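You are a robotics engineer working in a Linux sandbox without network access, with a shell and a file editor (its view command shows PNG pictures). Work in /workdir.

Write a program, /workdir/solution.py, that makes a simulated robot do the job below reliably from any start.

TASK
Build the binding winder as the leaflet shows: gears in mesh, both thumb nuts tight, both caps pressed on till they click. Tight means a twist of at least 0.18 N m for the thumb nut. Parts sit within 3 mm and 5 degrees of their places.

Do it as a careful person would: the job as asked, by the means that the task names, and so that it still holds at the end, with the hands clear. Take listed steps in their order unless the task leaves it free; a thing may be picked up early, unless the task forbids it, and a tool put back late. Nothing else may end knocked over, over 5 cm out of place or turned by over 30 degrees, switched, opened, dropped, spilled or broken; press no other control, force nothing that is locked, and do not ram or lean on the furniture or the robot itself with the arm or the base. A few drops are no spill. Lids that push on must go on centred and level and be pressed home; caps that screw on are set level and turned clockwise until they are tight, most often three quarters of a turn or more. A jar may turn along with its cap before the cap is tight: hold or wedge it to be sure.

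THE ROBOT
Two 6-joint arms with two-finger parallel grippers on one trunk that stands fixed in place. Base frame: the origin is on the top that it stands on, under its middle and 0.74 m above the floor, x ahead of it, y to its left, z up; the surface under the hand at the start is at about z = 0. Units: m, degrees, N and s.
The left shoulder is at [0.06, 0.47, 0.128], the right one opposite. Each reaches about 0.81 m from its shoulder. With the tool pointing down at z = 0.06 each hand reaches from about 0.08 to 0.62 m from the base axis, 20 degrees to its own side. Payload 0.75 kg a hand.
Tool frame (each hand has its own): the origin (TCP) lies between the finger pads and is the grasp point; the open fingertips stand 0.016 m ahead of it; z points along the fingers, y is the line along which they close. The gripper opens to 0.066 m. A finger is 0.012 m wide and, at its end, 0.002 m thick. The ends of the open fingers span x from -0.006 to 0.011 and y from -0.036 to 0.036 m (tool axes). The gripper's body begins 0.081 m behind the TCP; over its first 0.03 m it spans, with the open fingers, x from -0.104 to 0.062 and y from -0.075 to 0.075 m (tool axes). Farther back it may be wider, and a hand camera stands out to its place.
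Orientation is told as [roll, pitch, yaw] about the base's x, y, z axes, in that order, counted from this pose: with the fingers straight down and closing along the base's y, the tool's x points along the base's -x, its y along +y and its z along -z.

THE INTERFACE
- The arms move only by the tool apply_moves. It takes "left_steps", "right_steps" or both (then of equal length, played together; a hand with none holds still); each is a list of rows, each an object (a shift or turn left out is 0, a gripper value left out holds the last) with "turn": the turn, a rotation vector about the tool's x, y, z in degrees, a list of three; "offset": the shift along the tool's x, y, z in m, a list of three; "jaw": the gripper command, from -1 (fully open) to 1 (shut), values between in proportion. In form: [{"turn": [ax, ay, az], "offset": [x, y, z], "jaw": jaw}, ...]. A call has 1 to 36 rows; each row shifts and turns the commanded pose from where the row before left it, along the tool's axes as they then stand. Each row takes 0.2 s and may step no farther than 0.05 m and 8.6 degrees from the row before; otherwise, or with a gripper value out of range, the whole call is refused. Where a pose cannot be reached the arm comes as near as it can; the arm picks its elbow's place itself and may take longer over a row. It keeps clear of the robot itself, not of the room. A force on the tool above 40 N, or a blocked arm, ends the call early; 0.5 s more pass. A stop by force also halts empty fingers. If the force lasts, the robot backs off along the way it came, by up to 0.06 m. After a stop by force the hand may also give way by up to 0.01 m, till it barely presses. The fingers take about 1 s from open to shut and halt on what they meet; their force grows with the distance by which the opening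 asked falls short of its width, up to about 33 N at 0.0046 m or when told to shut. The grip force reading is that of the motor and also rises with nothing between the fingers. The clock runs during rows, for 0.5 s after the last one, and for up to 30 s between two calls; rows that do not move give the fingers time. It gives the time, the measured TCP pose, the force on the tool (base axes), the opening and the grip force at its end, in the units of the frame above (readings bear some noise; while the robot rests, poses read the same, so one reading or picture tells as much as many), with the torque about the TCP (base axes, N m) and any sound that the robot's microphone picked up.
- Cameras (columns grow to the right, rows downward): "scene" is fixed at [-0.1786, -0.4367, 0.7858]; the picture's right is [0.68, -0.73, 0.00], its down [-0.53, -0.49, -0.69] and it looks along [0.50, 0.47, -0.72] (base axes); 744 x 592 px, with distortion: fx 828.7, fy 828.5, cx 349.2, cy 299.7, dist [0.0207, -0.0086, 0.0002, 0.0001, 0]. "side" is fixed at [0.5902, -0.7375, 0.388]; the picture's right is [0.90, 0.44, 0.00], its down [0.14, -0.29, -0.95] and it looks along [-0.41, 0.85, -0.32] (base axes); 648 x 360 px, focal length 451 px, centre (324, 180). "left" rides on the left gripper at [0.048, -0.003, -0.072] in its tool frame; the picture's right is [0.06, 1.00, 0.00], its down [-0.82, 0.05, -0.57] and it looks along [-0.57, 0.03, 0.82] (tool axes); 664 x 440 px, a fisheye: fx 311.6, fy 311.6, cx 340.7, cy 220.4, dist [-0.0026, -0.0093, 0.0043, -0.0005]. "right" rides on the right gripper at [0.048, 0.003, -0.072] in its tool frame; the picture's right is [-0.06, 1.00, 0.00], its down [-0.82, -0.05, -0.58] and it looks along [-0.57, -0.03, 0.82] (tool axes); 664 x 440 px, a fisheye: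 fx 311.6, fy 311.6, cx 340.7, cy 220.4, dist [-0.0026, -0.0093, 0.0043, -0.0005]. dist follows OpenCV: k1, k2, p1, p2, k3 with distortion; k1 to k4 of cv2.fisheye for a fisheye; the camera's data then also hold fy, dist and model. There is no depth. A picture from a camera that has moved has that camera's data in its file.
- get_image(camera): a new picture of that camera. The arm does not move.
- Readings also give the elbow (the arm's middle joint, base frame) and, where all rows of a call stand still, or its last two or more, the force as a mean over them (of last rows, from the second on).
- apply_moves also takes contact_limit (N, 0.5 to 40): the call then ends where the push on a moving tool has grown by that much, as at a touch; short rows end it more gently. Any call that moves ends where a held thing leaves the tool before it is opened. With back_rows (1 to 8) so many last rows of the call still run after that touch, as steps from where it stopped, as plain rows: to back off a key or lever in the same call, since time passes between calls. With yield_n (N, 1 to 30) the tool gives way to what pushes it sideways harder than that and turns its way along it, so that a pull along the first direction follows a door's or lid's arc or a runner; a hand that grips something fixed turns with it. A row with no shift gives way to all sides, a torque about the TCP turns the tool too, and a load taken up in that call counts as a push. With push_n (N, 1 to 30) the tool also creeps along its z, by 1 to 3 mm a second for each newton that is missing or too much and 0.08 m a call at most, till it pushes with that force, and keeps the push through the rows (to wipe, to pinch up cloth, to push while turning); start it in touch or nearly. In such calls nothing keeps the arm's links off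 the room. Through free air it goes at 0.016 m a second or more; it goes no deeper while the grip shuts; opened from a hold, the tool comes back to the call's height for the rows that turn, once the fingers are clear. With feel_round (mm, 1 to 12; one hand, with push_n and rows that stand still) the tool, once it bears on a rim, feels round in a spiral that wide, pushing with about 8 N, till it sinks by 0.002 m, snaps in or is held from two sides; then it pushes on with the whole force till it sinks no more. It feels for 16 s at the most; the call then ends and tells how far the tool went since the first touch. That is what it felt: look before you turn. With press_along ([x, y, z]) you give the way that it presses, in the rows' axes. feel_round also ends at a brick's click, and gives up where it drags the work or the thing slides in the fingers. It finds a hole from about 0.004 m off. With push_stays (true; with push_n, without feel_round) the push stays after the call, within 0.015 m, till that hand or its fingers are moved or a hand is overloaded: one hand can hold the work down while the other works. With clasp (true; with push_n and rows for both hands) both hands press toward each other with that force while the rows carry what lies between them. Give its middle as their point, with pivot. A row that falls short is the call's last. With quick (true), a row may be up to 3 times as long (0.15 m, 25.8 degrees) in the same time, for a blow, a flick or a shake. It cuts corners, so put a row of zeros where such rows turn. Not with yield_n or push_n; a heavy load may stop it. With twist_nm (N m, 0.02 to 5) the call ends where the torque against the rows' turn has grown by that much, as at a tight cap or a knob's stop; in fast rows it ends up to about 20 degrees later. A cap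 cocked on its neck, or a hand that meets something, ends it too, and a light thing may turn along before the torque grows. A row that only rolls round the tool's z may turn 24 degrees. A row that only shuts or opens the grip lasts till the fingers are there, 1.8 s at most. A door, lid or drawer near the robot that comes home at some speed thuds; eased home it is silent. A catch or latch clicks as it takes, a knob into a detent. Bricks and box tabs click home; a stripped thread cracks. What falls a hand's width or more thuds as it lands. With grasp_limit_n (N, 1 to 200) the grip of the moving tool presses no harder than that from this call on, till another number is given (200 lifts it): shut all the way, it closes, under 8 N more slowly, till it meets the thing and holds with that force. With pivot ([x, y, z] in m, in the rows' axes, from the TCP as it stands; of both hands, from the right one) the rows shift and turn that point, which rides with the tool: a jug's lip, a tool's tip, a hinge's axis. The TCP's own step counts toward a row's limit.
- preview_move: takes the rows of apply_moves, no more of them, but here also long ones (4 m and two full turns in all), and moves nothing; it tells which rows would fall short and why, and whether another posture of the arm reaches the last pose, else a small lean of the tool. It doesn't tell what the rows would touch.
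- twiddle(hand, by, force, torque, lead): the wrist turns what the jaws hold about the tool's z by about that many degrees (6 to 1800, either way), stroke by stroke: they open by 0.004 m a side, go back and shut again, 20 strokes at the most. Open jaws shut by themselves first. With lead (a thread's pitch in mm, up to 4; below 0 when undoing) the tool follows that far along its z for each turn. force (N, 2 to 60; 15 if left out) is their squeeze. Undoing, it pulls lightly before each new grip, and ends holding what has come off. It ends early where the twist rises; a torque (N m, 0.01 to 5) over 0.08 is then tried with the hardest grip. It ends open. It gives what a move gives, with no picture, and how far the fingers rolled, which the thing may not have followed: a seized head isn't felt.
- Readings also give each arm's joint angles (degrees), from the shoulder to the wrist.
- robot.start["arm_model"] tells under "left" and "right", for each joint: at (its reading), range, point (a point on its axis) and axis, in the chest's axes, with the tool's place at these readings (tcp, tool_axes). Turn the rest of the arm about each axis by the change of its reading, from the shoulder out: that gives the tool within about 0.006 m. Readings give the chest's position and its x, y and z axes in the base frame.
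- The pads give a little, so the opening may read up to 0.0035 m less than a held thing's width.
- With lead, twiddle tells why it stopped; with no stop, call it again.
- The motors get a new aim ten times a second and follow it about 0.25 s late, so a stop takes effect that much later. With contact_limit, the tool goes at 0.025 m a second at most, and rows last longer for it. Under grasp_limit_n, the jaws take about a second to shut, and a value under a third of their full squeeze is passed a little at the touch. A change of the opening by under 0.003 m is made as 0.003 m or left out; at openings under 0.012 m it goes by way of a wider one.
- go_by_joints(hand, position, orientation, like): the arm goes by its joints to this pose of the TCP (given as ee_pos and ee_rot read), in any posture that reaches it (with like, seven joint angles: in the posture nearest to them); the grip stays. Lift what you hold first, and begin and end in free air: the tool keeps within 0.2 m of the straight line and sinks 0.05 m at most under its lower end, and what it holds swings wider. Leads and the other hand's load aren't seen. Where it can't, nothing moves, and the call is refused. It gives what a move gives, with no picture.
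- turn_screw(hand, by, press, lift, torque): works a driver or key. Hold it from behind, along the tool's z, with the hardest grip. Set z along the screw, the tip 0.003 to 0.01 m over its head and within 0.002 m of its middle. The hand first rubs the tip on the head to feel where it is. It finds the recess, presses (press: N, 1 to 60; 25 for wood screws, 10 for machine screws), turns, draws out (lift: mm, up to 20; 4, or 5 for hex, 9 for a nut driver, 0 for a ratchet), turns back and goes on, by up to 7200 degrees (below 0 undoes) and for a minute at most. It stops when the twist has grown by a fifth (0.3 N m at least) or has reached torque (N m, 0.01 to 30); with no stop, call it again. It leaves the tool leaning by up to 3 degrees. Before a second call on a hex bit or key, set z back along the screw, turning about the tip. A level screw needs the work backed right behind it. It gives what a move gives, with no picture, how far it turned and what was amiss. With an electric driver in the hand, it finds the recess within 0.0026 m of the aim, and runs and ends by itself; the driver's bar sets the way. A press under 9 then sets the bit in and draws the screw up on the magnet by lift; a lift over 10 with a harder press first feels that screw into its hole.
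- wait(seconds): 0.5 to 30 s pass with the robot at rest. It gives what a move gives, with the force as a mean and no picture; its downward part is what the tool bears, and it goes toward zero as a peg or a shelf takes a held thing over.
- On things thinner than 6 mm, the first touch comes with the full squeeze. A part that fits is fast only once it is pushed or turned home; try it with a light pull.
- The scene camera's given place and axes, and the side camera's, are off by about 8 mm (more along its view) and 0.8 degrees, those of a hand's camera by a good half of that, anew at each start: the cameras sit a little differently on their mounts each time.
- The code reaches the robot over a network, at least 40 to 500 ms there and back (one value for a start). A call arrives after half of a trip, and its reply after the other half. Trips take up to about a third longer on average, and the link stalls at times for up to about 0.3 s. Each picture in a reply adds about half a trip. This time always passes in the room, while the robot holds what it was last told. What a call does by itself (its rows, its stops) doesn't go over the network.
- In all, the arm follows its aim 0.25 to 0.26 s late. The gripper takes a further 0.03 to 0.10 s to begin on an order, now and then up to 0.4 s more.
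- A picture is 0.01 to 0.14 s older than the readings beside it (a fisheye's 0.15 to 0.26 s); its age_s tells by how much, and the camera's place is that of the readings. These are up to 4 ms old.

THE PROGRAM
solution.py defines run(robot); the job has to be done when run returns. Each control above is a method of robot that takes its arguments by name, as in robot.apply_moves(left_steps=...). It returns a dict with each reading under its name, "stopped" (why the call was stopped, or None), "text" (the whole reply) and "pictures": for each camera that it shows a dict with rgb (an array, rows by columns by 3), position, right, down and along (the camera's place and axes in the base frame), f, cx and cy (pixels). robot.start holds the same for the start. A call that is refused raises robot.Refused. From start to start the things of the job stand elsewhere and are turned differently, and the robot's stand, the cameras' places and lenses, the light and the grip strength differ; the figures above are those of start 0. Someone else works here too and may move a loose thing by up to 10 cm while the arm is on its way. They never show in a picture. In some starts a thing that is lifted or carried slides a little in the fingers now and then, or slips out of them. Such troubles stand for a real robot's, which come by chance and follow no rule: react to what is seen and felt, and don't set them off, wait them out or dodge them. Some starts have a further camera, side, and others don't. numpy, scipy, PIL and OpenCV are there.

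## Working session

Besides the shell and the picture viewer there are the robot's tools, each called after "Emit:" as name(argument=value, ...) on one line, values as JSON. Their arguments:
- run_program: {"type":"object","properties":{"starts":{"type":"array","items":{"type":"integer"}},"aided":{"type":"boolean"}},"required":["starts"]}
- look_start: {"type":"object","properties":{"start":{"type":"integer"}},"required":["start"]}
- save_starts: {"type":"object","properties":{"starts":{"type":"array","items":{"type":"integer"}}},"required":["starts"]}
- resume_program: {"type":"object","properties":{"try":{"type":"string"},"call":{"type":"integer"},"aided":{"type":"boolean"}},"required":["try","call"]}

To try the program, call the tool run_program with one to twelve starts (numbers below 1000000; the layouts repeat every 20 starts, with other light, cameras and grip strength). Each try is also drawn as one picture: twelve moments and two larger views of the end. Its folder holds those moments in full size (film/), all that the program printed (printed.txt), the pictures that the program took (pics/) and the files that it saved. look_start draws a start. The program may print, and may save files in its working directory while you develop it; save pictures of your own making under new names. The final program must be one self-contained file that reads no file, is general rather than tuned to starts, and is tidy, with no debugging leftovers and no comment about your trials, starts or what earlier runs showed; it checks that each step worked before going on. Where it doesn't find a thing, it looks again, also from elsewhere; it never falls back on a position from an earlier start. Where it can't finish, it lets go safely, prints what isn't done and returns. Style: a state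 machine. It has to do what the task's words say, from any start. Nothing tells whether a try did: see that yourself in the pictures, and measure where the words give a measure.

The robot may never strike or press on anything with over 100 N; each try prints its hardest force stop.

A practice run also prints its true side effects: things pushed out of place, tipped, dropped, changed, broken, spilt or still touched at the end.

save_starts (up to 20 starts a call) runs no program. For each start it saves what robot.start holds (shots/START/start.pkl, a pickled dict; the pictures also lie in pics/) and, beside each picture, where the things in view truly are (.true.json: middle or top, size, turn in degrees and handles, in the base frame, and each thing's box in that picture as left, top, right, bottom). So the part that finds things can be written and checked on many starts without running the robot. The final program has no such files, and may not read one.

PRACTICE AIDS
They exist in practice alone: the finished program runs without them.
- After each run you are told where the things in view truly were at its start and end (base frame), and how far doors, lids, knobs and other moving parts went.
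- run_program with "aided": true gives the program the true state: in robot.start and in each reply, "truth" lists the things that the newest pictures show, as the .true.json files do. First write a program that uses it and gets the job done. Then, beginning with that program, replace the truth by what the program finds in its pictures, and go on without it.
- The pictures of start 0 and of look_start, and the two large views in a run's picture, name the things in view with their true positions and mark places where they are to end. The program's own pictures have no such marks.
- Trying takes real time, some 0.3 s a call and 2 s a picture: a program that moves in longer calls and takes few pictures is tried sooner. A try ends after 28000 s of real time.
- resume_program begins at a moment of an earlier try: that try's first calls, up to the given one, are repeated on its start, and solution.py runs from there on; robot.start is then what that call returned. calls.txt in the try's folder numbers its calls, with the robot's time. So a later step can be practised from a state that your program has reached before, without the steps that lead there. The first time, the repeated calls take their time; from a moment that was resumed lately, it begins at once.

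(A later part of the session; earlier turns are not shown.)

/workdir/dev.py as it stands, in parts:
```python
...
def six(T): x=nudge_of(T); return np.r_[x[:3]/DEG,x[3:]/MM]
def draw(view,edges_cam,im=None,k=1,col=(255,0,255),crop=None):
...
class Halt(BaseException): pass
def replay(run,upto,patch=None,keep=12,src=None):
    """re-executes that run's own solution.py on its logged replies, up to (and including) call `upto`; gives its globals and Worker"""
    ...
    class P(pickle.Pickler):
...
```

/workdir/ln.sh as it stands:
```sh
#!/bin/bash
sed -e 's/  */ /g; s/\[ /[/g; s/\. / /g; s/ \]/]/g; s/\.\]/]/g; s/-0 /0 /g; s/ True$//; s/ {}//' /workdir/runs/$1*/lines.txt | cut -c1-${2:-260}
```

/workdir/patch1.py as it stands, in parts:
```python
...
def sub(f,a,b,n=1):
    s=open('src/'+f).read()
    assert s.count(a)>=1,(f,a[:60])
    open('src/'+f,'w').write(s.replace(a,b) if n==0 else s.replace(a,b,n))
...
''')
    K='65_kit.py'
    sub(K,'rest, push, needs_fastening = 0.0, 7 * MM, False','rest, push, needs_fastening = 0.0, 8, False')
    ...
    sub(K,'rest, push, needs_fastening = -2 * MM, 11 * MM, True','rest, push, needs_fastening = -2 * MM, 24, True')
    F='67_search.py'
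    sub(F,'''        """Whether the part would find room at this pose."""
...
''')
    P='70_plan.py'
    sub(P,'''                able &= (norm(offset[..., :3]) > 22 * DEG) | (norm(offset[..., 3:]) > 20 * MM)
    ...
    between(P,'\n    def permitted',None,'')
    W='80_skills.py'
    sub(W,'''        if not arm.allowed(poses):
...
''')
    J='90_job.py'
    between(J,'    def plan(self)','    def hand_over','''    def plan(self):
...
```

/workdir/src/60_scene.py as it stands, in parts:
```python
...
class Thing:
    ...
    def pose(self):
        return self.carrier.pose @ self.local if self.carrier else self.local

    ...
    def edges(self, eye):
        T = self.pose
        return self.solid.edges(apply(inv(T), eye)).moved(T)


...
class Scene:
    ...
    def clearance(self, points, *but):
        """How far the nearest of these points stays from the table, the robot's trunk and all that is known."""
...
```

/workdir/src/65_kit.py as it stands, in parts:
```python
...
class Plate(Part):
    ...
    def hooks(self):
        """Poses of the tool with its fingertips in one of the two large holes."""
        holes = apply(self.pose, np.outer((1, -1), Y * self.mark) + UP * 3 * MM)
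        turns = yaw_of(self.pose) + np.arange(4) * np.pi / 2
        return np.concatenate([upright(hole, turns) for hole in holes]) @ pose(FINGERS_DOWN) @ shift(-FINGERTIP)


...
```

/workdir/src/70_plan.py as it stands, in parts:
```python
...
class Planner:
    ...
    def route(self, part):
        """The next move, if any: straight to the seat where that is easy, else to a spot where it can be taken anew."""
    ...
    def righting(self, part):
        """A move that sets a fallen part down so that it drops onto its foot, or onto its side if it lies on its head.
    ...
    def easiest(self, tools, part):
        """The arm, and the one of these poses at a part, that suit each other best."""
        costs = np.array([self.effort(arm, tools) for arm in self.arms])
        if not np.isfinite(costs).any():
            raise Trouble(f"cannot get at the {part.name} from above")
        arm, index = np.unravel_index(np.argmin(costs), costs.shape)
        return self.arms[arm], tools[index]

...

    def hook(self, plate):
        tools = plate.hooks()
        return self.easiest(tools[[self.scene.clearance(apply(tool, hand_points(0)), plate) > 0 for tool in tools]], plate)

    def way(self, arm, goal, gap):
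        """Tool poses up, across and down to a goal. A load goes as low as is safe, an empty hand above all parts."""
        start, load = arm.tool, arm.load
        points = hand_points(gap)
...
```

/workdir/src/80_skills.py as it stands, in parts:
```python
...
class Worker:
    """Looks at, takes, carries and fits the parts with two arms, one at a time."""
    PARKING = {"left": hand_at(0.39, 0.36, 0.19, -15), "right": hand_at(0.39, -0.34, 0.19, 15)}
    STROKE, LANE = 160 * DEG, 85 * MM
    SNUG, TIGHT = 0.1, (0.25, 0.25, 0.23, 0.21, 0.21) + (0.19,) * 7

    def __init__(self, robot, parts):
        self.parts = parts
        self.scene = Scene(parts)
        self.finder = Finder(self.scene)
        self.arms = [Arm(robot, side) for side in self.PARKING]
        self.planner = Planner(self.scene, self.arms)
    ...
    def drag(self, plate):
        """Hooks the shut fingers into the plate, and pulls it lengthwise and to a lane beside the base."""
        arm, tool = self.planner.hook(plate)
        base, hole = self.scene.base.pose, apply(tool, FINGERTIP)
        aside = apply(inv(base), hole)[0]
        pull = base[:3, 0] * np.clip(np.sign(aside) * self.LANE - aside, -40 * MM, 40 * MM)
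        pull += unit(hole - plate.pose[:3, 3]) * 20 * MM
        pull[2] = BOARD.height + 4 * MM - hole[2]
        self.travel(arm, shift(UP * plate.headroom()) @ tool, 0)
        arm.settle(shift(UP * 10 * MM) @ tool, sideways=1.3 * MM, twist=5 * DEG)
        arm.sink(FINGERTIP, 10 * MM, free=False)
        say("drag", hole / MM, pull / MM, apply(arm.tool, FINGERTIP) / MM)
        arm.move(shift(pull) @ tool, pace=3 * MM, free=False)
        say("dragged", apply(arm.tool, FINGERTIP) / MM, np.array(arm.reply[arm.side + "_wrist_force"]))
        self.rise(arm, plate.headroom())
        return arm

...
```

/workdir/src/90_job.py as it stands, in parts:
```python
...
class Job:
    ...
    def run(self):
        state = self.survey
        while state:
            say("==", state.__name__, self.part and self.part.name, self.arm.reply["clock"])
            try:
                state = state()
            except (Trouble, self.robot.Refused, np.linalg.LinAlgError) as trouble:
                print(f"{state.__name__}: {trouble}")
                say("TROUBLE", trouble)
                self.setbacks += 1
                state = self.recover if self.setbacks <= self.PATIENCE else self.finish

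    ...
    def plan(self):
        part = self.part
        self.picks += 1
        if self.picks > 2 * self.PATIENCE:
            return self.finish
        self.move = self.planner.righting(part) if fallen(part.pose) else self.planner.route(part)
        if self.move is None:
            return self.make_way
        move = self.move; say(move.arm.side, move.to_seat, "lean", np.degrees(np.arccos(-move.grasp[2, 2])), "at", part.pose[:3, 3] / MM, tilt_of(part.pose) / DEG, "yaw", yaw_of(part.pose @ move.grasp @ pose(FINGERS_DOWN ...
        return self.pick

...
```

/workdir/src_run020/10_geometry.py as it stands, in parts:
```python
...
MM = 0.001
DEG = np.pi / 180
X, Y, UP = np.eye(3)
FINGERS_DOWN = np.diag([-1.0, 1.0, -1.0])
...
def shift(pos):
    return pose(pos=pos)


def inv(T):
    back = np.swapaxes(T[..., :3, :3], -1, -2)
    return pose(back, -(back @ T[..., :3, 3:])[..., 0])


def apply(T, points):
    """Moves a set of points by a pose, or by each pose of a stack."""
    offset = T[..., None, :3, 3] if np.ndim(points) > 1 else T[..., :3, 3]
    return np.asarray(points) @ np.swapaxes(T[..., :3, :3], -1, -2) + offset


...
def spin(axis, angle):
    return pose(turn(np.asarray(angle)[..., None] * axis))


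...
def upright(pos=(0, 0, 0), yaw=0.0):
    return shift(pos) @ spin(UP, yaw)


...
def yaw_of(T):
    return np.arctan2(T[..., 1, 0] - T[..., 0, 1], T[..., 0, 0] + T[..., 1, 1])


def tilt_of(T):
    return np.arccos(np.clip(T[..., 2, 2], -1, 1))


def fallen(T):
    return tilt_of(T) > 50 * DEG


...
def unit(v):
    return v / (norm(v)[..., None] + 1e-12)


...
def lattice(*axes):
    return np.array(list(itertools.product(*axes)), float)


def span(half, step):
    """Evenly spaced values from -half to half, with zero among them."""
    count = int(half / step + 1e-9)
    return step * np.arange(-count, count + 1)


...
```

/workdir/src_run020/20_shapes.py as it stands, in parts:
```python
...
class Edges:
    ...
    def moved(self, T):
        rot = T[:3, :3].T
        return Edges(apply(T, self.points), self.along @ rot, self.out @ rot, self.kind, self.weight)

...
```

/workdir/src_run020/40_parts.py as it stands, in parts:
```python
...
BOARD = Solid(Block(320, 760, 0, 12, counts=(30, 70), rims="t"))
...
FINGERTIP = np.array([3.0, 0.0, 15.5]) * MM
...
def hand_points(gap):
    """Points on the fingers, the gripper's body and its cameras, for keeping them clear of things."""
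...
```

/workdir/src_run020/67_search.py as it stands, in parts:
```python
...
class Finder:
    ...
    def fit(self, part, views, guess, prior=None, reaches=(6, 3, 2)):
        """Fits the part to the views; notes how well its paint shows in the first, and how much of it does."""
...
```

Emit:
run_program(starts=[70,65,48,61,62,63], aided=true)

```text
start 70: the program ran to its end; ended at 651 s after 129 calls; force stops 0; side effects: none; picture: runs/025_start70/film.png
truly, at the start (base frame, m): large gear middle [0.158, 0.079, 0.033], turned -8.0 degrees; small gear middle [0.222, -0.045, 0.043], turned -165.0 degrees; middle gear middle [0.275, 0.299, 0.023], turned 73.0 degrees; bridge plate middle [0.445, 0.1, 0.028], turned -90.0 degrees; crank middle [0.404, -0.26, 0.032], turned -1.0 degrees; binding reel middle [0.432, 0.358, 0.024], turned 101.0 degrees; thumb nut middle [0.336, 0.324, 0.02], turned -17.0 degrees; thumb nut middle [0.381, -0.026, 0.02], turned 0.0 degrees; crank cap middle [0.499, -0.021, 0.019], turned 155.0 degrees; reel cap middle [0.455, 0.273, 0.019], turned -171.0 degrees; winder base middle [0.305, 0.1, 0.041], turned -90.0 degrees; grey project board middle [0.35, 0.1, 0.012], turned -90.0 degrees; winder leaflet middle [0.628, 0.111, 0.133], turned -89.0 degrees; turned holly flag middle [0.267, -0.346, 0.001], its own corners [[0.291, -0.385, 0.001], [0.294, -0.31, 0.001], [0.193, -0.343, 0.0], [0.193, -0.343, 0.0]], 100% lying open; turned star flag middle [0.395, -0.344, 0.001], its own corners [[0.422, -0.382, 0.001], [0.421, -0.306, 0.001], [0.322, -0.344, 0.0], [0.322, -0.344, 0.0]], 100% lying open
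truly, at the end (base frame, m): large gear middle [0.158, 0.079, 0.033], turned -8.0 degrees; small gear middle [0.222, -0.045, 0.043], turned -165.0 degrees; middle gear middle [0.275, 0.299, 0.023], turned 73.0 degrees; bridge plate middle [0.306, 0.099, 0.056], turned -90.0 degrees; crank middle [0.404, -0.26, 0.032], turned -1.0 degrees; binding reel middle [0.432, 0.358, 0.024], turned 101.0 degrees; thumb nut middle [0.336, 0.324, 0.02], turned -17.0 degrees; thumb nut middle [0.381, -0.026, 0.02], turned -1.0 degrees; crank cap middle [0.499, -0.021, 0.019], turned 155.0 degrees; reel cap middle [0.455, 0.273, 0.019], turned -171.0 degrees; turned star flag middle [0.395, -0.344, 0.001], its own corners [[0.422, -0.382, 0.001], [0.421, -0.306, 0.001], [0.322, -0.344, 0.0], [0.322, -0.344, 0.0]], 100% lying open; turned deer flag middle [0.394, -0.455, 0.001], its own corners [[0.42, -0.493, 0.001], [0.42, -0.417, 0.001], [0.32, -0.455, 0.001], [0.32, -0.455, 0.001]], 100% lying open; turned holly flag middle [0.267, -0.346, 0.001], its own corners [[0.291, -0.385, 0.001], [0.294, -0.31, 0.001], [0.193, -0.343, 0.0], [0.193, -0.343, 0.0]], 100% lying open; turned forest flag middle [0.259, -0.471, 0.001], its own corners [[0.272, -0.514, 0.001], [0.296, -0.443, 0.001], [0.189, -0.449, 0.0], [0.189, -0.449, 0.0]], 100% lying open; grey project board middle [0.35, 0.1, 0.012], turned -90.0 degrees; winder base middle [0.305, 0.1, 0.041], turned -90.0 degrees
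mount: test drop
mount: test drop
mount: test drop
Not done: thumb nut, thumb nut, reel, crank, crank cap, reel cap
calls {'apply_moves': (83, 688), 'get_image': (38, 92), 'wait': (8, 9)} cpu 455

start 65: the program ran to its end; ended at 1267 s after 337 calls; force stops 0; side effects: none; picture: runs/025_start65/film.png
truly, at the start (base frame, m): large gear middle [0.167, -0.115, 0.034], turned 6.0 degrees; small gear middle [0.158, 0.185, 0.031], turned -145.0 degrees; middle gear middle [0.164, 0.028, 0.017], turned -124.0 degrees; bridge plate middle [0.445, 0.05, 0.028], turned -90.0 degrees; crank middle [0.385, -0.242, 0.032], turned 139.0 degrees; binding reel middle [0.461, 0.399, 0.024], turned -159.0 degrees; thumb nut middle [0.368, 0.247, 0.02], turned 78.0 degrees; thumb nut middle [0.438, -0.134, 0.02], turned 50.0 degrees; crank cap middle [0.391, -0.15, 0.019], turned -123.0 degrees; reel cap middle [0.444, 0.251, 0.019], turned 7.0 degrees; winder base middle [0.305, 0.05, 0.041], turned -90.0 degrees; grey project board middle [0.35, 0.05, 0.012], turned -90.0 degrees; turned star flag middle [0.395, -0.394, 0.001], its own corners [[0.422, -0.432, 0.001], [0.421, -0.356, 0.001], [0.322, -0.394, 0.0], [0.322, -0.394, 0.0]], 100% lying open; turned holly flag middle [0.267, -0.396, 0.001], its own corners [[0.291, -0.435, 0.001], [0.294, -0.36, 0.001], [0.194, -0.393, 0.0], [0.194, -0.393, 0.0]], 100% lying open; winder leaflet middle [0.631, 0.053, 0.133], turned -90.0 degrees; turned deer flag middle [0.394, -0.505, 0.001], its own corners [[0.42, -0.543, 0.001], [0.42, -0.467, 0.001], [0.32, -0.505, 0.001], [0.32, -0.505, 0.001]], 100% lying open
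truly, at the end (base frame, m): large gear middle [0.305, -0.002, 0.056], turned 0.0 degrees; small gear middle [0.305, 0.101, 0.061], turned -120.0 degrees; middle gear middle [0.305, 0.059, 0.041], turned -135.0 degrees; bridge plate middle [0.385, 0.097, 0.016], turned -95.0 degrees; crank middle [0.385, -0.242, 0.032], turned 139.0 degrees; binding reel middle [0.461, 0.399, 0.024], turned -159.0 degrees; thumb nut middle [0.365, 0.25, 0.02], turned 76.0 degrees; thumb nut middle [0.438, -0.134, 0.02], turned 50.0 degrees; crank cap middle [0.391, -0.15, 0.019], turned -123.0 degrees; reel cap middle [0.444, 0.251, 0.019], turned 7.0 degrees; turned star flag middle [0.395, -0.394, 0.001], its own corners [[0.422, -0.432, 0.001], [0.421, -0.356, 0.001], [0.322, -0.394, 0.0], [0.322, -0.394, 0.0]], 100% lying open; turned holly flag middle [0.267, -0.396, 0.001], its own corners [[0.291, -0.435, 0.001], [0.294, -0.36, 0.001], [0.194, -0.393, 0.0], [0.194, -0.393, 0.0]], 100% lying open; turned deer flag middle [0.394, -0.505, 0.001], its own corners [[0.42, -0.543, 0.001], [0.42, -0.467, 0.001], [0.32, -0.505, 0.001], [0.32, -0.505, 0.001]], 100% lying open; turned forest flag middle [0.259, -0.521, 0.001], its own corners [[0.272, -0.564, 0.001], [0.296, -0.493, 0.001], [0.189, -0.499, 0.0], [0.189, -0.499, 0.0]], 100% lying open; winder base middle [0.305, 0.05, 0.041], turned -90.0 degrees; grey project board middle [0.35, 0.05, 0.012], turned -90.0 degrees
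mount: the right hand was stopped: stopped in row 16 (right hand): the held thing left the tool; the commanded pose is now the measured one
mount: the left hand was stopped: stopped in row 7 (left hand): the held thing left the tool; the commanded pose is now the measured one
mount: test drop
mount: test drop
mount: test drop
Not done: bridge plate, thumb nut, thumb nut, reel, crank, crank cap, reel cap
calls {'apply_moves': (241, 1492), 'get_image': (84, 207), 'wait': (12, 27)} cpu 468

start 48: the program ran to its end; ended at 796 s after 196 calls; force stops 0; side effects: none; picture: runs/025_start48/film.png
truly, at the start (base frame, m): large gear middle [0.26, -0.212, 0.038], turned 20.0 degrees; small gear middle [0.161, 0.146, 0.031], turned 139.0 degrees; middle gear middle [0.196, 0.35, 0.023], turned 165.0 degrees; bridge plate middle [0.445, 0.05, 0.028], turned -90.0 degrees; crank middle [0.463, -0.238, 0.032], turned -84.0 degrees; binding reel middle [0.43, 0.332, 0.024], turned 93.0 degrees; thumb nut middle [0.38, 0.224, 0.02], turned 6.0 degrees; thumb nut middle [0.495, -0.123, 0.02], turned 43.0 degrees; crank cap middle [0.498, 0.026, 0.019], turned 71.0 degrees; reel cap middle [0.453, 0.249, 0.019], turned -115.0 degrees; winder base middle [0.305, 0.05, 0.041], turned -90.0 degrees; grey project board middle [0.35, 0.05, 0.012], turned -90.0 degrees; winder leaflet middle [0.625, 0.032, 0.133], turned -90.0 degrees; turned star flag middle [0.395, -0.394, 0.001], its own corners [[0.422, -0.432, 0.001], [0.421, -0.356, 0.001], [0.322, -0.394, 0.0], [0.322, -0.394, 0.0]], 100% lying open; turned holly flag middle [0.267, -0.396, 0.001], its own corners [[0.291, -0.435, 0.001], [0.294, -0.36, 0.001], [0.194, -0.393, 0.0], [0.194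, -0.393, 0.0]], 100% lying open
truly, at the end (base frame, m): large gear middle [0.26, -0.212, 0.038], turned 20.0 degrees; small gear middle [0.161, 0.146, 0.031], turned 139.0 degrees; middle gear middle [0.196, 0.35, 0.023], turned 165.0 degrees; bridge plate middle [0.304, 0.05, 0.056], turned -90.0 degrees; crank middle [0.463, -0.238, 0.032], turned -84.0 degrees; binding reel middle [0.43, 0.332, 0.024], turned 93.0 degrees; thumb nut middle [0.38, 0.233, 0.02], turned -1.0 degrees; thumb nut middle [0.495, -0.123, 0.02], turned 43.0 degrees; crank cap middle [0.498, 0.026, 0.019], turned 71.0 degrees; reel cap middle [0.453, 0.249, 0.019], turned -115.0 degrees; turned star flag middle [0.395, -0.394, 0.001], its own corners [[0.422, -0.432, 0.001], [0.421, -0.356, 0.001], [0.322, -0.394, 0.0], [0.322, -0.394, 0.0]], 100% lying open; turned holly flag middle [0.267, -0.396, 0.001], its own corners [[0.291, -0.435, 0.001], [0.294, -0.36, 0.001], [0.194, -0.393, 0.0], [0.194, -0.393, 0.0]], 100% lying open; turned deer flag middle [0.394, -0.505, 0.001], its own corners [[0.42, -0.543, 0.001], [0.42, -0.467, 0.001], [0.32, -0.505, 0.001], [0.32, -0.505, 0.001]], 100% lying open; turned forest flag middle [0.259, -0.521, 0.001], its own corners [[0.272, -0.564, 0.001], [0.296, -0.493, 0.001], [0.189, -0.499, 0.0], [0.189, -0.499, 0.0]], 100% lying open; winder base middle [0.305, 0.05, 0.041], turned -90.0 degrees; grey project board middle [0.35, 0.05, 0.012], turned -90.0 degrees
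mount: test drop
mount: test drop
mount: test drop
Not done: thumb nut, thumb nut, reel, crank, crank cap, reel cap
calls {'apply_moves': (138, 930), 'get_image': (50, 118), 'wait': (8, 10)} cpu 343

start 61: the program ran to its end; ended at 699 s after 149 calls; force stops 0; side effects: none; picture: runs/025_start61/film.png
truly, at the start (base frame, m): large gear middle [0.265, -0.195, 0.038], turned -168.0 degrees; small gear middle [0.23, 0.463, 0.043], turned -40.0 degrees; middle gear middle [0.21, 0.29, 0.023], turned 154.0 degrees; bridge plate middle [0.445, 0.1, 0.028], turned -90.0 degrees; crank middle [0.37, -0.262, 0.032], turned 158.0 degrees; binding reel middle [0.417, 0.385, 0.024], turned -105.0 degrees; thumb nut middle [0.456, 0.272, 0.02], turned -88.0 degrees; thumb nut middle [0.438, -0.113, 0.02], turned 44.0 degrees; crank cap middle [0.495, -0.039, 0.019], turned -56.0 degrees; reel cap middle [0.392, 0.238, 0.019], turned 102.0 degrees; winder base middle [0.305, 0.1, 0.041], turned -90.0 degrees; grey project board middle [0.35, 0.1, 0.012], turned -90.0 degrees; winder leaflet middle [0.625, 0.1, 0.133], turned -90.0 degrees; turned holly flag middle [0.267, -0.346, 0.001], its own corners [[0.291, -0.385, 0.001], [0.294, -0.31, 0.001], [0.193, -0.343, 0.0], [0.193, -0.343, 0.0]], 100% lying open; turned star flag middle [0.395, -0.344, 0.001], its own corners [[0.422, -0.382, 0.001], [0.42, -0.306, 0.001], [0.322, -0.344, 0.0], [0.322, -0.344, 0.0]], 100% lying open
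truly, at the end (base frame, m): large gear middle [0.265, -0.195, 0.038], turned -168.0 degrees; small gear middle [0.23, 0.463, 0.043], turned -40.0 degrees; middle gear middle [0.21, 0.29, 0.023], turned 154.0 degrees; bridge plate middle [0.306, 0.1, 0.056], turned -90.0 degrees; crank middle [0.37, -0.262, 0.032], turned 157.0 degrees; binding reel middle [0.417, 0.385, 0.024], turned -105.0 degrees; thumb nut middle [0.456, 0.272, 0.02], turned -88.0 degrees; thumb nut middle [0.438, -0.113, 0.02], turned 44.0 degrees; crank cap middle [0.495, -0.039, 0.019], turned -56.0 degrees; reel cap middle [0.398, 0.24, 0.019], turned 108.0 degrees; turned star flag middle [0.395, -0.344, 0.001], its own corners [[0.422, -0.382, 0.001], [0.42, -0.306, 0.001], [0.322, -0.344, 0.0], [0.322, -0.344, 0.0]], 100% lying open; turned deer flag middle [0.394, -0.455, 0.001], its own corners [[0.42, -0.493, 0.001], [0.42, -0.417, 0.001], [0.32, -0.455, 0.001], [0.32, -0.455, 0.001]], 100% lying open; turned holly flag middle [0.267, -0.346, 0.001], its own corners [[0.291, -0.385, 0.001], [0.294, -0.31, 0.001], [0.193, -0.343, 0.0], [0.193, -0.343, 0.0]], 100% lying open; turned forest flag middle [0.259, -0.471, 0.001], its own corners [[0.272, -0.515, 0.001], [0.295, -0.443, 0.001], [0.189, -0.45, 0.0], [0.189, -0.45, 0.0]], 100% lying open; winder base middle [0.305, 0.1, 0.041], turned -90.0 degrees; grey project board middle [0.35, 0.1, 0.012], turned -90.0 degrees
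mount: test drop
mount: test drop
mount: test drop
Not done: thumb nut, thumb nut, reel, crank, crank cap, reel cap
calls {'apply_moves': (99, 788), 'get_image': (42, 110), 'wait': (8, 9)} cpu 393

start 62: the program ran to its end; ended at 687 s after 203 calls; force stops 0; side effects: none; picture: runs/025_start62/film.png
truly, at the start (base frame, m): large gear middle [0.278, -0.224, 0.038], turned -80.0 degrees; small gear middle [0.21, 0.418, 0.043], turned 127.0 degrees; middle gear middle [0.171, 0.327, 0.018], turned 175.0 degrees; bridge plate middle [0.445, 0.05, 0.028], turned -90.0 degrees; crank middle [0.379, -0.31, 0.032], turned -147.0 degrees; binding reel middle [0.346, 0.314, 0.024], turned 21.0 degrees; thumb nut middle [0.396, 0.183, 0.02], turned 164.0 degrees; thumb nut middle [0.405, -0.145, 0.02], turned 167.0 degrees; crank cap middle [0.497, -0.136, 0.019], turned 1.0 degrees; reel cap middle [0.467, 0.264, 0.019], turned -105.0 degrees; winder base middle [0.305, 0.05, 0.041], turned -90.0 degrees; grey project board middle [0.35, 0.05, 0.012], turned -90.0 degrees; turned star flag middle [0.395, -0.394, 0.001], its own corners [[0.422, -0.432, 0.001], [0.42, -0.356, 0.001], [0.322, -0.394, 0.0], [0.322, -0.394, 0.0]], 100% lying open; turned holly flag middle [0.267, -0.396, 0.001], its own corners [[0.291, -0.435, 0.001], [0.294, -0.36, 0.001], [0.193, -0.393, 0.0], [0.193, -0.393, 0.0]], 100% lying open; winder leaflet middle [0.625, 0.05, 0.133], turned -90.0 degrees
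truly, at the end (base frame, m): large gear middle [0.305, -0.002, 0.056], turned -90.0 degrees; small gear middle [0.305, 0.102, 0.061], turned 87.0 degrees; middle gear middle [0.305, 0.059, 0.041], turned -133.0 degrees; bridge plate middle [0.385, 0.05, 0.016], turned -89.0 degrees; crank middle [0.379, -0.31, 0.032], turned -147.0 degrees; binding reel middle [0.346, 0.314, 0.024], turned 21.0 degrees; thumb nut middle [0.416, 0.186, 0.02], turned 163.0 degrees; thumb nut middle [0.405, -0.145, 0.02], turned 167.0 degrees; crank cap middle [0.497, -0.136, 0.019], turned 1.0 degrees; reel cap middle [0.467, 0.264, 0.019], turned -105.0 degrees; winder base middle [0.305, 0.05, 0.041], turned -90.0 degrees; grey project board middle [0.35, 0.05, 0.012], turned -90.0 degrees; turned star flag middle [0.395, -0.394, 0.001], its own corners [[0.422, -0.432, 0.001], [0.42, -0.356, 0.001], [0.322, -0.394, 0.0], [0.322, -0.394, 0.0]], 100% lying open; turned holly flag middle [0.267, -0.396, 0.001], its own corners [[0.291, -0.435, 0.001], [0.294, -0.36, 0.001], [0.193, -0.393, 0.0], [0.193, -0.393, 0.0]], 100% lying open; turned deer flag middle [0.394, -0.505, 0.001], its own corners [[0.42, -0.543, 0.001], [0.42, -0.467, 0.001], [0.32, -0.505, 0.001], [0.32, -0.505, 0.001]], 100% lying open; winder leaflet middle [0.625, 0.05, 0.133], turned -90.0 degrees
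mount: test drop
mount: test drop
CRASH ^^^^^^^^^^^^^^^^^^^^^^^^^^^^^^^^^^^^^^^^^^^^^^^^^^^^^
  File "solution.py", line 1541, in fit
    fit.shown = fit.count / len(solid.edges(apply(inv(fit.pose), view.pose[:3, 3])))
                ~~~~~~~~~~^~~~~~~~~~~~~~~~~~~~~~~~~~~~~~~~~~~~~~~~~~~~~~~~~~~~~~~~~~
ZeroDivisionError: division by zero

calls {'apply_moves': (148, 933), 'get_image': (51, 144), 'wait': (4, 7)} cpu 244

start 63: the program ran to its end; ended at 2301 s after 337 calls; force stops 0; side effects: none; picture: runs/025_start63/film.png
truly, at the start (base frame, m): large gear middle [0.193, -0.187, 0.038], turned 3.0 degrees; small gear middle [0.292, 0.338, 0.043], turned -115.0 degrees; middle gear middle [0.192, 0.119, 0.023], turned 151.0 degrees; bridge plate middle [0.445, 0.05, 0.028], turned -90.0 degrees; crank middle [0.523, -0.225, 0.029], turned -172.0 degrees; binding reel middle [0.41, 0.407, 0.024], turned 32.0 degrees; thumb nut middle [0.375, 0.241, 0.02], turned -16.0 degrees; thumb nut middle [0.377, 0.007, 0.02], turned -95.0 degrees; crank cap middle [0.39, -0.141, 0.019], turned -122.0 degrees; reel cap middle [0.331, 0.234, 0.019], turned -178.0 degrees; winder base middle [0.305, 0.05, 0.041], turned -90.0 degrees; grey project board middle [0.35, 0.05, 0.012], turned -90.0 degrees; turned star flag middle [0.395, -0.394, 0.001], its own corners [[0.422, -0.432, 0.001], [0.42, -0.356, 0.001], [0.322, -0.394, 0.0], [0.322, -0.394, 0.0]], 100% lying open; turned holly flag middle [0.267, -0.396, 0.001], its own corners [[0.291, -0.435, 0.001], [0.294, -0.36, 0.001], [0.193, -0.393, 0.0], [0.193, -0.393, 0.0]], 100% lying open; winder leaflet middle [0.625, 0.05, 0.133], turned -90.0 degrees; turned deer flag middle [0.394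, -0.505, 0.001], its own corners [[0.42, -0.543, 0.001], [0.42, -0.467, 0.001], [0.32, -0.505, 0.001], [0.32, -0.505, 0.001]], 100% lying open
truly, at the end (base frame, m): large gear middle [0.3, -0.002, 0.056], turned -1.0 degrees; small gear middle [0.3, 0.102, 0.061], turned -153.0 degrees; middle gear middle [0.3, 0.059, 0.041], turned 161.0 degrees; bridge plate middle [0.351, 0.05, 0.03], turned -90.0 degrees; crank middle [0.524, -0.225, 0.029], turned -172.0 degrees; binding reel middle [0.409, 0.407, 0.024], turned 32.0 degrees; thumb nut middle [0.374, 0.241, 0.02], turned -16.0 degrees; thumb nut middle [0.386, 0.007, 0.02], turned -90.0 degrees; crank cap middle [0.389, -0.141, 0.019], turned -122.0 degrees; reel cap middle [0.33, 0.234, 0.019], turned -178.0 degrees; winder base middle [0.3, 0.05, 0.041], turned -90.0 degrees; turned star flag middle [0.395, -0.394, 0.001], its own corners [[0.422, -0.432, 0.001], [0.42, -0.356, 0.001], [0.322, -0.394, 0.0], [0.322, -0.394, 0.0]], 100% lying open; grey project board middle [0.349, 0.05, 0.012], turned -90.0 degrees; turned holly flag middle [0.267, -0.396, 0.001], its own corners [[0.291, -0.435, 0.001], [0.294, -0.36, 0.001], [0.193, -0.393, 0.0], [0.193, -0.393, 0.0]], 100% lying open; turned deer flag middle [0.394, -0.505, 0.001], its own corners [[0.42, -0.543, 0.001], [0.42, -0.467, 0.001], [0.32, -0.505, 0.001], [0.32, -0.505, 0.001]], 100% lying open; turned forest flag middle [0.259, -0.521, 0.001], its own corners [[0.272, -0.565, 0.001], [0.295, -0.493, 0.001], [0.189, -0.5, 0.0], [0.189, -0.5, 0.0]], 100% lying open
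mount: test drop
mount: test drop
pick: the bridge plate has slipped out of the right hand
make_way: cannot get at the bridge plate from above
make_way: cannot get at the bridge plate from above
make_way: cannot get at the bridge plate from above
CRASH olution.py", line 822, in play
    reply = self.robot.apply_moves(**{f"{self.side}_steps": rows[first:first + 36]}, **limits)
  File "solution.py", line 2393, in g
    if r.get('clock',0)>2300: raise Exception('TOO LONG')
                              ^^^^^^^^^^^^^^^^^^^^^^^^^^^
Exception: TOO LONG

calls {'apply_moves': (233, 2244), 'get_image': (92, 227), 'wait': (12, 84)} cpu 2275
```

```bash
cd /workdir && for s in 65 63 62; do echo "--- $s"; ./ln.sh 025_start$s 190 | awk '/pick bridge plate/{f=1} f{print}' | grep -E "DROP|FOUND|TROUBLE|drag|lean [0-9]|held|check" | cut -c1-170 | head -48; done
```

```text
--- 65
160 held 0.85 0.81 p0.9 [-0.4 -0.1 0] [-0.1 -0.8 0.1]
161 DROP [379.4 48.9 77]
162 TROUBLE test drop
169 FOUND bridge plate [380 47.9 12] 0.0 -0.2 truth [([371.0, 51.0, 16.0], 0, -90.0)]
172 drag [380.2 99.4 15] [19.2 19.7 1] [379.8 99.9 14.1]
173 dragged [395.3 115.4 15.7] [6 -8.9 -1]
178 FOUND bridge plate [385.2 60 12] 0.0 -1.8 truth [([376.0, 64.0, 16.0], 0, -91.0)]
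183 drag [386.9 111.5 15] [13.2 19.8 1] [386.8 110.8 15.1]
184 dragged [396.4 126.1 16] [5.7 -7.5 -1.9]
189 FOUND bridge plate [388.6 66.4 12] 0.0 -3.0 truth [([380.0, 70.0, 16.0], 0, -93.0)]
193 drag [391.3 117.9 15] [9.3 19.8 1] [388.8 120 13.3]
194 dragged [397.3 134 16.5] [5.3 -6.3 -1.6]
199 FOUND bridge plate [391 74.4 12] 0.0 -3.3 truth [([382.0, 78.0, 16.0], 0, -93.0)]
203 drag [394 125.8 15] [6.8 19.9 1] [392.6 125.8 12.6]
204 dragged [396.3 140.6 15.4] [7.1 -9.4 -1.6]
209 FOUND bridge plate [392.5 80.8 12] 0.0 -3.9 truth [([383.0, 84.0, 16.0], 0, -93.0)]
213 drag [395.9 132.2 15] [5.1 19.9 1] [394.3 132.2 15.8]
214 dragged [398 147.4 17.1] [7.6 -8.5 -0.6]
219 FOUND bridge plate [393.5 86.8 12] 0.0 -3.9 truth [([384.0, 91.0, 16.0], 0, -93.0)]
222 drag [397 138.2 15] [4.2 19.9 1] [396.4 137.9 16.5]
223 dragged [399.8 153.5 17.4] [5.7 -6.5 -2.3]
228 FOUND bridge plate [394.6 93 12] 0.0 -4.4 truth [([385.0, 97.0, 16.0], 0, -94.0)]
228 left True lean 0.0 at [394.6 93 12] 0.0 yaw -94.4 -90.7
236 held 0.88 0.83 p1.0 [-0.3 -0.2 0] [0 -0.1 0.1]
237 DROP [349.7 46.9 84.8]
238 TROUBLE test drop
245 FOUND bridge plate [397 46.3 12] 0.0 -0.9 truth [([389.0, 50.0, 16.0], 180, -90.0)]
245 left True lean 0.0 at [397 46.3 12] 0.0 yaw -90.9 -90.5
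253 held 0.86 0.81 p1.0 [-0.3 -0.1 0] [0 0.1 0.2]
254 DROP [375.2 48.1 68]
255 TROUBLE test drop
262 FOUND bridge plate [378.8 46.5 12] 0.0 -0.6 truth [([370.0, 50.0, 16.0], 180, -90.0)]
266 drag [379.3 98 15] [20.2 19.8 1] [378.7 98.9 15.3]
267 dragged [394.8 112.4 16.5] [7.2 -9.5 0]
272 FOUND bridge plate [384.1 57.1 12] 0.0 -2.3 truth [([375.0, 61.0, 16.0], 180, -92.0)]
280 drag [386.2 108.5 15] [14 19.9 1] [385.6 109.2 16]
281 dragged [396.2 124 17.2] [6.2 -9.1 -0.3]
286 FOUND bridge plate [387.7 63.7 12] 0.0 -3.5 truth [([379.0, 67.0, 16.0], 180, -93.0)]
291 drag [390.9 115.1 15] [9.7 19.9 1] [389.7 114.6 16.2]
292 dragged [396.8 130 17.4] [6.9 -9.7 -0.1]
297 FOUND bridge plate [389.2 69.1 12] 0.0 -4.0 truth [([380.0, 73.0, 16.0], 180, -93.0)]
300 drag [392.8 120.5 15] [8.1 19.9 1] [391.3 120.2 13.2]
301 dragged [398 135.8 14.9] [7.5 -6.8 -1.8]
306 FOUND bridge plate [391.2 76.1 12] 0.0 -4.5 truth [([382.0, 80.0, 16.0], 180, -94.0)]
309 drag [395.3 127.4 15] [5.8 19.9 1] [392.9 129.1 15.9]
310 dragged [397.9 142.9 17.3] [6 -7.6 0.1]
315 FOUND bridge plate [393 82 12] 0.0 -5.1 truth [([384.0, 86.0, 16.0], 180, -95.0)]
319 drag [397.6 133.3 15] [3.7 19.9 1] [396.3 134.4 17.2]
--- 63
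111 held 0.87 0.82 p1.0 [0 0 0] [0 0.3 -0.1]
112 DROP [366.9 51.5 79.5]
113 TROUBLE test drop
120 FOUND bridge plate [367.3 52.1 30] 0.0 1.2 truth [([364.0, 51.0, 33.0], 3, -90.0)]
120 left True lean 10.0 at [367.3 52.1 30] 0.0 yaw -88.8 -89.3
127 held 0.89 0.82 p1.0 [2.6 -0.4 0.5] [0 -0.4 0.3]
128 DROP [348.5 51.8 78.6]
129 TROUBLE test drop
138 FOUND bridge plate [505.6 171.8 17.3] 39.4 -5.1 truth [([356.0, 50.0, 30.0], 53, -90.0)]
143 drag [504.2 120.6 23.1] [-40.6 -20.1 -7.1] [501.6 120.6 24.6]
144 dragged [463.3 101.5 15] [9.6 -9.3 -2.1]
151 FOUND bridge plate [355.9 51.2 27.9] 54.0 0.3 truth [([356.0, 50.0, 30.0], 53, -90.0)]
155 drag [358.7 -0.3 29.8] [36.6 -19.6 -13.8] [359 1 35.3]
156 dragged [395 -21.2 16.6] [-9.7 14.4 -1]
201 FOUND bridge plate [523.8 -72.9 12] 0.0 0.7 truth [([356.0, 50.0, 30.0], 53, -90.0)]
208 drag [524.4 -124.4 15] [-39.8 -20.2 1] [523.8 -125.4 15.1]
209 dragged [483.6 -145.4 15.2] [11.1 8 -2]
226 FOUND bridge plate [356 51.3 27.9] 53.2 0.3 truth [([356.0, 50.0, 30.0], 53, -90.0)]
226 right False lean 67.6 at [356 51.3 27.9] 53.2 yaw -179.6 120.0
246 TROUBLE the bridge plate has slipped out of the right hand
255 FOUND bridge plate [516.6 12.3 10] 36.9 171.9 truth [([351.0, 51.0, 30.0], 52, -91.0)]
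255 TROUBLE cannot get at the bridge plate from above
262 FOUND bridge plate [354.4 52.5 26.3] 42.7 0.2 truth [([351.0, 51.0, 30.0], 52, -91.0)]
266 drag [356.7 1 28.8] [33.4 -20 -12.8] [357 2.1 29.3]
267 dragged [390.4 -19.6 14.6] [-9.1 14.8 -1.2]
272 FOUND bridge plate [504.7 43 19.7] 39.5 -173.1 truth [([351.0, 51.0, 31.0], 54, -90.0)]
279 drag [501.8 94.1 26.1] [-41.1 19.9 -10.1] [501.1 94.1 25]
280 dragged [460.6 113.5 15.1] [11.9 -10.2 -2.4]
285 FOUND bridge plate [351.5 53.1 28] 54.0 0.3 truth [([351.0, 51.0, 31.0], 54, -90.0)]
290 drag [354.2 1.6 29.9] [36.4 -19.7 -13.9] [355.8 1.9 32.6]
291 dragged [391.2 -19.4 12.4] [6.1 -9.6 2.3]
298 FOUND bridge plate [508.2 19.9 16.9] 40.7 168.8 truth [([351.0, 51.0, 31.0], 54, -90.0)]
298 TROUBLE cannot get at the bridge plate from above
305 FOUND bridge plate [354 53.2 26.3] 40.1 0.4 truth [([351.0, 51.0, 31.0], 54, -90.0)]
311 drag [356.5 1.7 29.1] [25.1 -19.8 -13.1] [356.5 4.6 30]
312 dragged [381.4 -17.5 14] [-9.7 14.5 -0.6]
319 FOUND bridge plate [519 17.7 7.6] 41.4 172.7 truth [([351.0, 51.0, 30.0], 53, -90.0)]
319 TROUBLE cannot get at the bridge plate from above
326 FOUND bridge plate [354.2 52.3 26.2] 39.8 0.6 truth [([351.0, 51.0, 30.0], 53, -90.0)]
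330 drag [356.7 0.8 28.7] [26.9 -19.4 -12.7] [356.7 1.8 30.1]
331 dragged [384.5 -19.1 15.4] [-10.2 15.2 -1.5]
--- 62
132 held 0.91 0.86 p1.0 [-0.2 0 0.1] [0.4 0 -0.5]
133 DROP [367.6 47.3 70.9]
134 TROUBLE test drop
141 FOUND bridge plate [369.9 47 22] 27.6 0.5 truth [([368.0, 51.0, 26.0], 28, -89.0)]
144 drag [371 98.4 25.1] [24.6 19.8 -9.1] [368.2 100.3 24.1]
145 dragged [386 111.2 17.8] [-2.8 -1 12]
150 FOUND bridge plate [376.4 55.7 12] 0.0 -0.2 truth [([372.0, 60.0, 16.0], 0, -90.0)]
153 drag [376.6 107.2 15] [18.7 19.8 1] [375.1 108.5 15.1]
154 dragged [391.3 122.4 16.5] [5.1 -8.7 -0.3]
159 FOUND bridge plate [382.4 66.5 12] 0.0 -0.7 truth [([378.0, 71.0, 16.0], 0, -90.0)]
165 drag [381.8 15.1 15] [12.5 -20.1 1] [380.2 18.3 13.2]
166 dragged [395.1 -3.2 17] [-10.6 14.5 -0.2]
171 FOUND bridge plate [386.8 52.9 12] 0.0 0.9 truth [([382.0, 57.0, 16.0], 0, -89.0)]
174 drag [385.9 104.4 15] [8.9 19.9 1] [384.1 104.7 15.6]
175 dragged [392.5 119.4 16.1] [7.8 -8.8 -2.1]
180 FOUND bridge plate [388.1 62.7 12] 0.0 1.1 truth [([383.0, 67.0, 16.0], 0, -89.0)]
183 drag [387.2 114.2 15] [7.7 19.9 1] [385.9 115.1 15.6]
184 dragged [391.6 131 16.2] [7 -9.1 -1.9]
189 FOUND bridge plate [389.5 74.4 12] 0.0 1.0 truth [([384.0, 79.0, 16.0], 0, -89.0)]
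189 left True lean 0.0 at [389.5 74.4 12] 0.0 yaw -89.0 -90.4
196 held 0.91 0.86 p1.0 [0.3 -0.4 -0.2] [0.1 0.2 0.1]
197 DROP [353.5 47.1 78.8]
198 TROUBLE test drop
```

```bash
cd /workdir && ./ln.sh 025_start63 150 | awk '$1>=130 && $1<=138' | grep -E "cand|best" | tail -14; cat > t.py <<'EOF'
from dev import *
G,J,views,D=replay('025_start63',138,keep=4)
print(list(views))
S=J.scene;ims=[];P=J.parts[3]
for i in list(views)[-3:]:
    v=views[i];im=None
    e=P.edges(v.pose[:3,3]);im=draw(v,e.moved(inv(v.pose)),im,1,(255,0,255))
    f=J.finder.fit(P,[v],P.pose);print(i,f.count,f.hits.sum(),f.share,f.shown,f.paint,six(f.pose))
    ims.append(im)
print(six(P.pose))
cv2.imwrite('o.png',np.hstack(ims))
EOF
python3 t.py; sed -n '/^class Fit/,$p' src/30_view.py
```

```text
134 best bridge plate None
136 best bridge plate None
138 candidate standing [492.5 35.8 22.6] 26.8 0.62 0.47 2
138 candidate standing [501.1 172 21.2] 39.5 0.86 0.63 1
138 best bridge plate 0.63 0.47
mount: test drop
mount: test drop
[127, 134, 136, 138]
134 54 54 1.0 0.4909090909090909 0.4 [ -2.35  45.24  -4.38 507.6  173.29  16.99]
136 124 123 0.9919354838709677 1.3777777777777778 0.2493531435728073 [ -1.6   44.2   -2.47 508.41 171.91  16.21]
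138 180 155 0.8611111111111112 2.0 0.5362784908368037 [ -2.11  39.79  -4.39 507.31 175.48  15.92]
[ -2.36  39.37  -4.92 505.62 171.84  17.34]
class Fit:
    """A pose found by laying a model's edges on the pictures' edges."""

    def __init__(self, sights, start, prior, reaches=(8, 4, 2), centre=None):
        """`sights` pairs each view with the camera's pose and with a function that gives the model's edges for
        an eye. The pose is drawn towards `centre` as hard as the information matrix `prior` says."""
        self.pose = start
        centre = start if centre is None else centre
        for reach in reaches:
            marks = [self.collect(view, camera, source, reach) for view, camera, source in sights]
            for scale in np.geomspace(0.7 * reach, max(0.25 * reach, 0.6), 5):
                self.information, push = prior.copy(), prior @ nudge_of(inv(self.pose) @ centre)
                for mark in marks:
                    slope, miss, weight = self.compare(*mark, scale)[:3]
                    weight = weight / max(0.8, 0.5 * scale) ** 2
                    self.information += (slope * weight[:, None]).T @ slope
                    push += slope.T @ (weight * miss)
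                self.pose = self.pose @ nudge(np.linalg.solve(self.information, push))
        _, self.miss, _, self.merit = map(np.concatenate, zip(*(self.compare(*mark, 0.8) for mark in marks)))
        self.edges = Edges.join([mark[2] for mark in marks])
        self.hits = (np.abs(self.miss) < 1.0) & (self.merit > 0.15)
        self.count = len(self.hits)
        self.share = self.hits.sum() / max(self.count, 1)

    def collect(self, view, camera, source, reach):
        relative = inv(camera) @ self.pose
        edges = source(inv(relative)[:3, 3])
        pixels, normals = view.trace(edges.moved(relative))
        washed_out = (edges.kind == Edges.LINE) & (view.sample(view.rgb, pixels).min(-1) > 249)
        keep = view.within(view.free, pixels) & ~washed_out
        edges, pixels, normals = edges[keep], pixels[keep], normals[keep]
        offsets, merits = view.probe(pixels, normals, edges.kind, reach)
        return view, camera, edges, normals, dot(pixels, normals)[:, None] + offsets, merits

    def compare(self, view, camera, edges, normals, marks, merits, scale):
        relative = inv(camera) @ self.pose
        points = apply(relative, edges.points)
        place = dot(view.project(points), normals)
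        misses = marks - place[:, None]
        best = np.argmax(merits / (1 + (misses / scale) ** 2), 1)[:, None]
        miss, merit = (np.take_along_axis(a, best, 1)[:, 0] for a in (misses, merits))
        weight = edges.weight * np.minimum(merit, 1.0) / (1 + (miss / scale) ** 2) ** 2
        shift = np.stack([dot(view.project(points + 1e-5 * axis), normals) - place
                          for axis in relative[:3, :3].T], 1) / 1e-5
        return np.c_[np.cross(edges.points, shift), shift], miss, weight, merit
```

View /workdir/o.png

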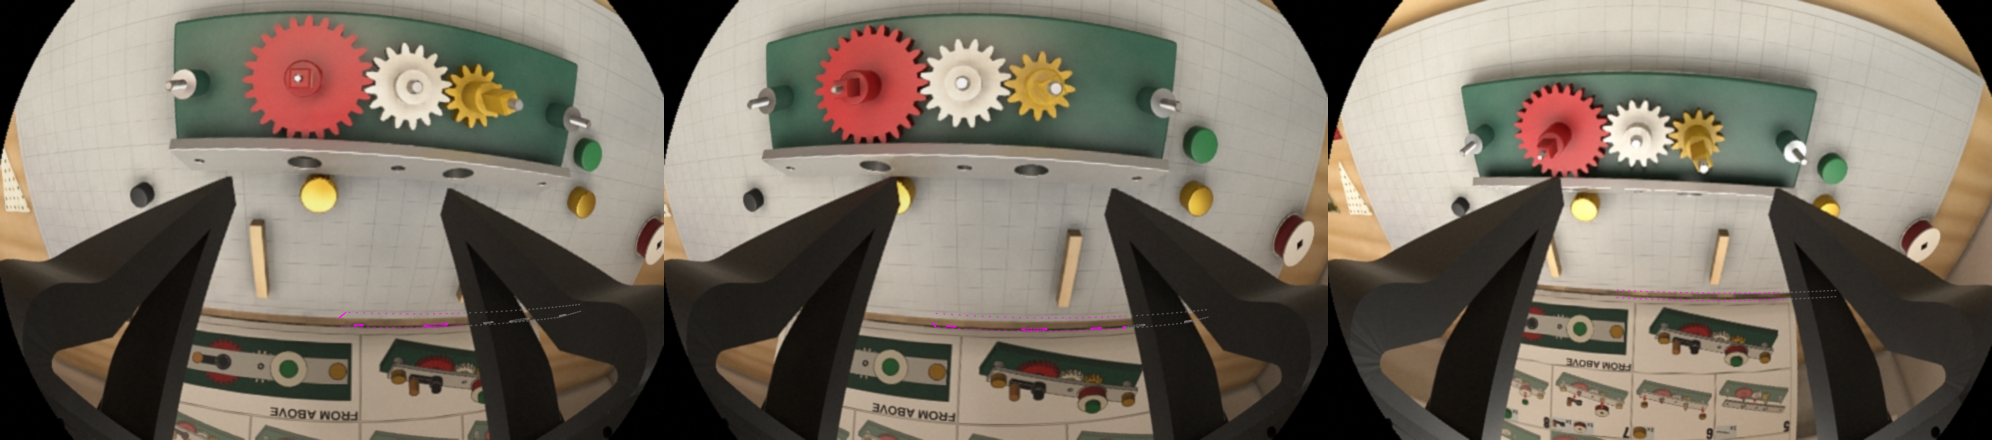

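```bash
cd /workdir && cat > t.py <<'EOF'
from patch1 import sub,between
sub('67_search.py','''        fit.shown = fit.count / len(solid.edges(apply(inv(fit.pose), view.pose[:3, 3])))
''','''        eye = apply(inv(fit.pose), view.pose[:3, 3])
        edge_on = isinstance(part, Plate) and abs(unit(eye * (1, 0, 1))[2]) < 0.35
        fit.shown = 0 if edge_on else fit.count / max(len(solid.edges(eye)), 1)
''')
sub('65_kit.py','''        """Poses of the tool with its fingertips in one of the two large holes."""
        holes = apply(self.pose, np.outer((1, -1), Y * self.mark) + UP * 3 * MM)
        turns = yaw_of(self.pose) + np.arange(4) * np.pi / 2
        return np.concatenate([upright(hole, turns) for hole in holes]) @ pose(FINGERS_DOWN) @ shift(-FINGERTIP)
''','''        """Poses of the tool with its fingertips in a large hole or, if it leans steeply, behind its upper edge."""
        places = apply(self.pose, np.outer((1, -1), Y * self.mark) + UP * 3 * MM)
        if tilt_of(self.pose) > 35 * DEG:
            places = apply(self.pose, lattice((20 * np.sign(self.pose[2, 0]),), span(90, 30), (-5,)) * MM)
        turns = yaw_of(self.pose) + np.array([0, np.pi])
        return np.concatenate([upright(place, turns) for place in places]) @ spin(UP, np.pi / 2) @ pose(FINGERS_DOWN) @ shift(-FINGERTIP)
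''')
sub('65_kit.py','''        turns = yaw_of(self.pose) + np.array([0, np.pi])
        return np.concatenate([upright(place, turns) for place in places]) @ spin(UP, np.pi / 2) @ pose(FINGERS_DOWN) @ shift(-FINGERTIP)
''','''        turns = yaw_of(self.pose) + np.array(self.grasp_yaws) * DEG
        return np.concatenate([upright(place, turns) for place in places]) @ pose(FINGERS_DOWN) @ shift(-FINGERTIP)
''')
sub('70_plan.py','''    def hook(self, plate):
        tools = plate.hooks()
        return self.easiest(tools[[self.scene.clearance(apply(tool, hand_points(0)), plate) > 0 for tool in tools]], plate)
''','''    def hook(self, plate):
        """The arm and the pose to drag the plate with: where the hand has room, and the plate is nearest the base."""
        tools = plate.hooks()
        tools = tools[[self.scene.clearance(apply(tool, hand_points(0)), plate) > 0 for tool in tools]]
        aside = np.abs(apply(inv(self.scene.base.pose) @ tools, FINGERTIP)[:, 0])
        return self.easiest(tools[aside < aside.min(initial=1) + 4 * MM], plate)
''')
sub('80_skills.py','''        """Hooks the shut fingers into the plate, and pulls it lengthwise and to a lane beside the base."""
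        arm, tool = self.planner.hook(plate)
        base, hole = self.scene.base.pose, apply(tool, FINGERTIP)
        aside = apply(inv(base), hole)[0]
        pull = base[:3, 0] * np.clip(np.sign(aside) * self.LANE - aside, -40 * MM, 40 * MM)
        pull += unit(hole - plate.pose[:3, 3]) * 20 * MM
        pull[2] = BOARD.height + 4 * MM - hole[2]
''','''        """Hooks the shut fingers into the plate and pulls it to a lane beside the base, or else along that lane.
        The hook has play, and the plate's middle follows it only in part."""
        arm, tool = self.planner.hook(plate)
        base, hole = self.scene.base.pose, apply(tool, FINGERTIP)
        aside = apply(inv(base), plate.pose[:3, 3])[0]
        short = self.LANE - abs(aside)
        pull = unit(hole - plate.pose[:3, 3]) * 35 * MM
        if short > 2 * MM:
            pull = base[:3, 0] * np.sign(aside) * min(12 * MM + 1.2 * short, 55 * MM)
        pull[2] = BOARD.height + 4 * MM - hole[2]
''')
sub('80_skills.py','160 * DEG, 85 * MM','160 * DEG, 84 * MM')
sub('90_job.py','except (Trouble, self.robot.Refused, np.linalg.LinAlgError) as trouble:','except (Trouble, self.robot.Refused, ArithmeticError, LookupError, ValueError) as trouble:')
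sub('90_job.py','''        self.move = self.planner.righting(part) if fallen(part.pose) else self.planner.route(part)
''','''        self.move = self.planner.righting(part) if fallen(part.pose) and part.tumble.tilts else self.planner.route(part)
''')
EOF
python3 t.py; grep -n -A4 "^def fallen\|^def footing\|^def apply\|^class Trouble\|^class Stopped" src/*.py | cut -d- -f3- | head -50; python3 -c "
import numpy as np;print(issubclass(np.linalg.LinAlgError,ValueError))"
```

```text
src/10_geometry.py:14:class Trouble(Exception):
    """A step did not work; the job looks at the state of things and goes on from there."""


src/10_geometry.py:18:class Stopped(Trouble):
    """The robot ended a move early."""


# ---------------------------------------------------------------- geometry

src/10_geometry.py:40:def apply(T, points):
    """Moves a set of points by a pose, or by each pose of a stack."""
    offset = T[..., None, :3, 3] if np.ndim(points) > 1 else T[..., :3, 3]
    return np.asarray(points) @ np.swapaxes(T[..., :3, :3], -1, -2) + offset


src/10_geometry.py:107:def fallen(T):
    return tilt_of(T) > 50 * DEG


src/10_geometry.py:111:def footing(T):
    """The axes of the plane that a thing at this pose rests on: its own, or level ones if it has fallen over."""
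    return np.eye(3) if fallen(T) else T[:3, :3]


True
```

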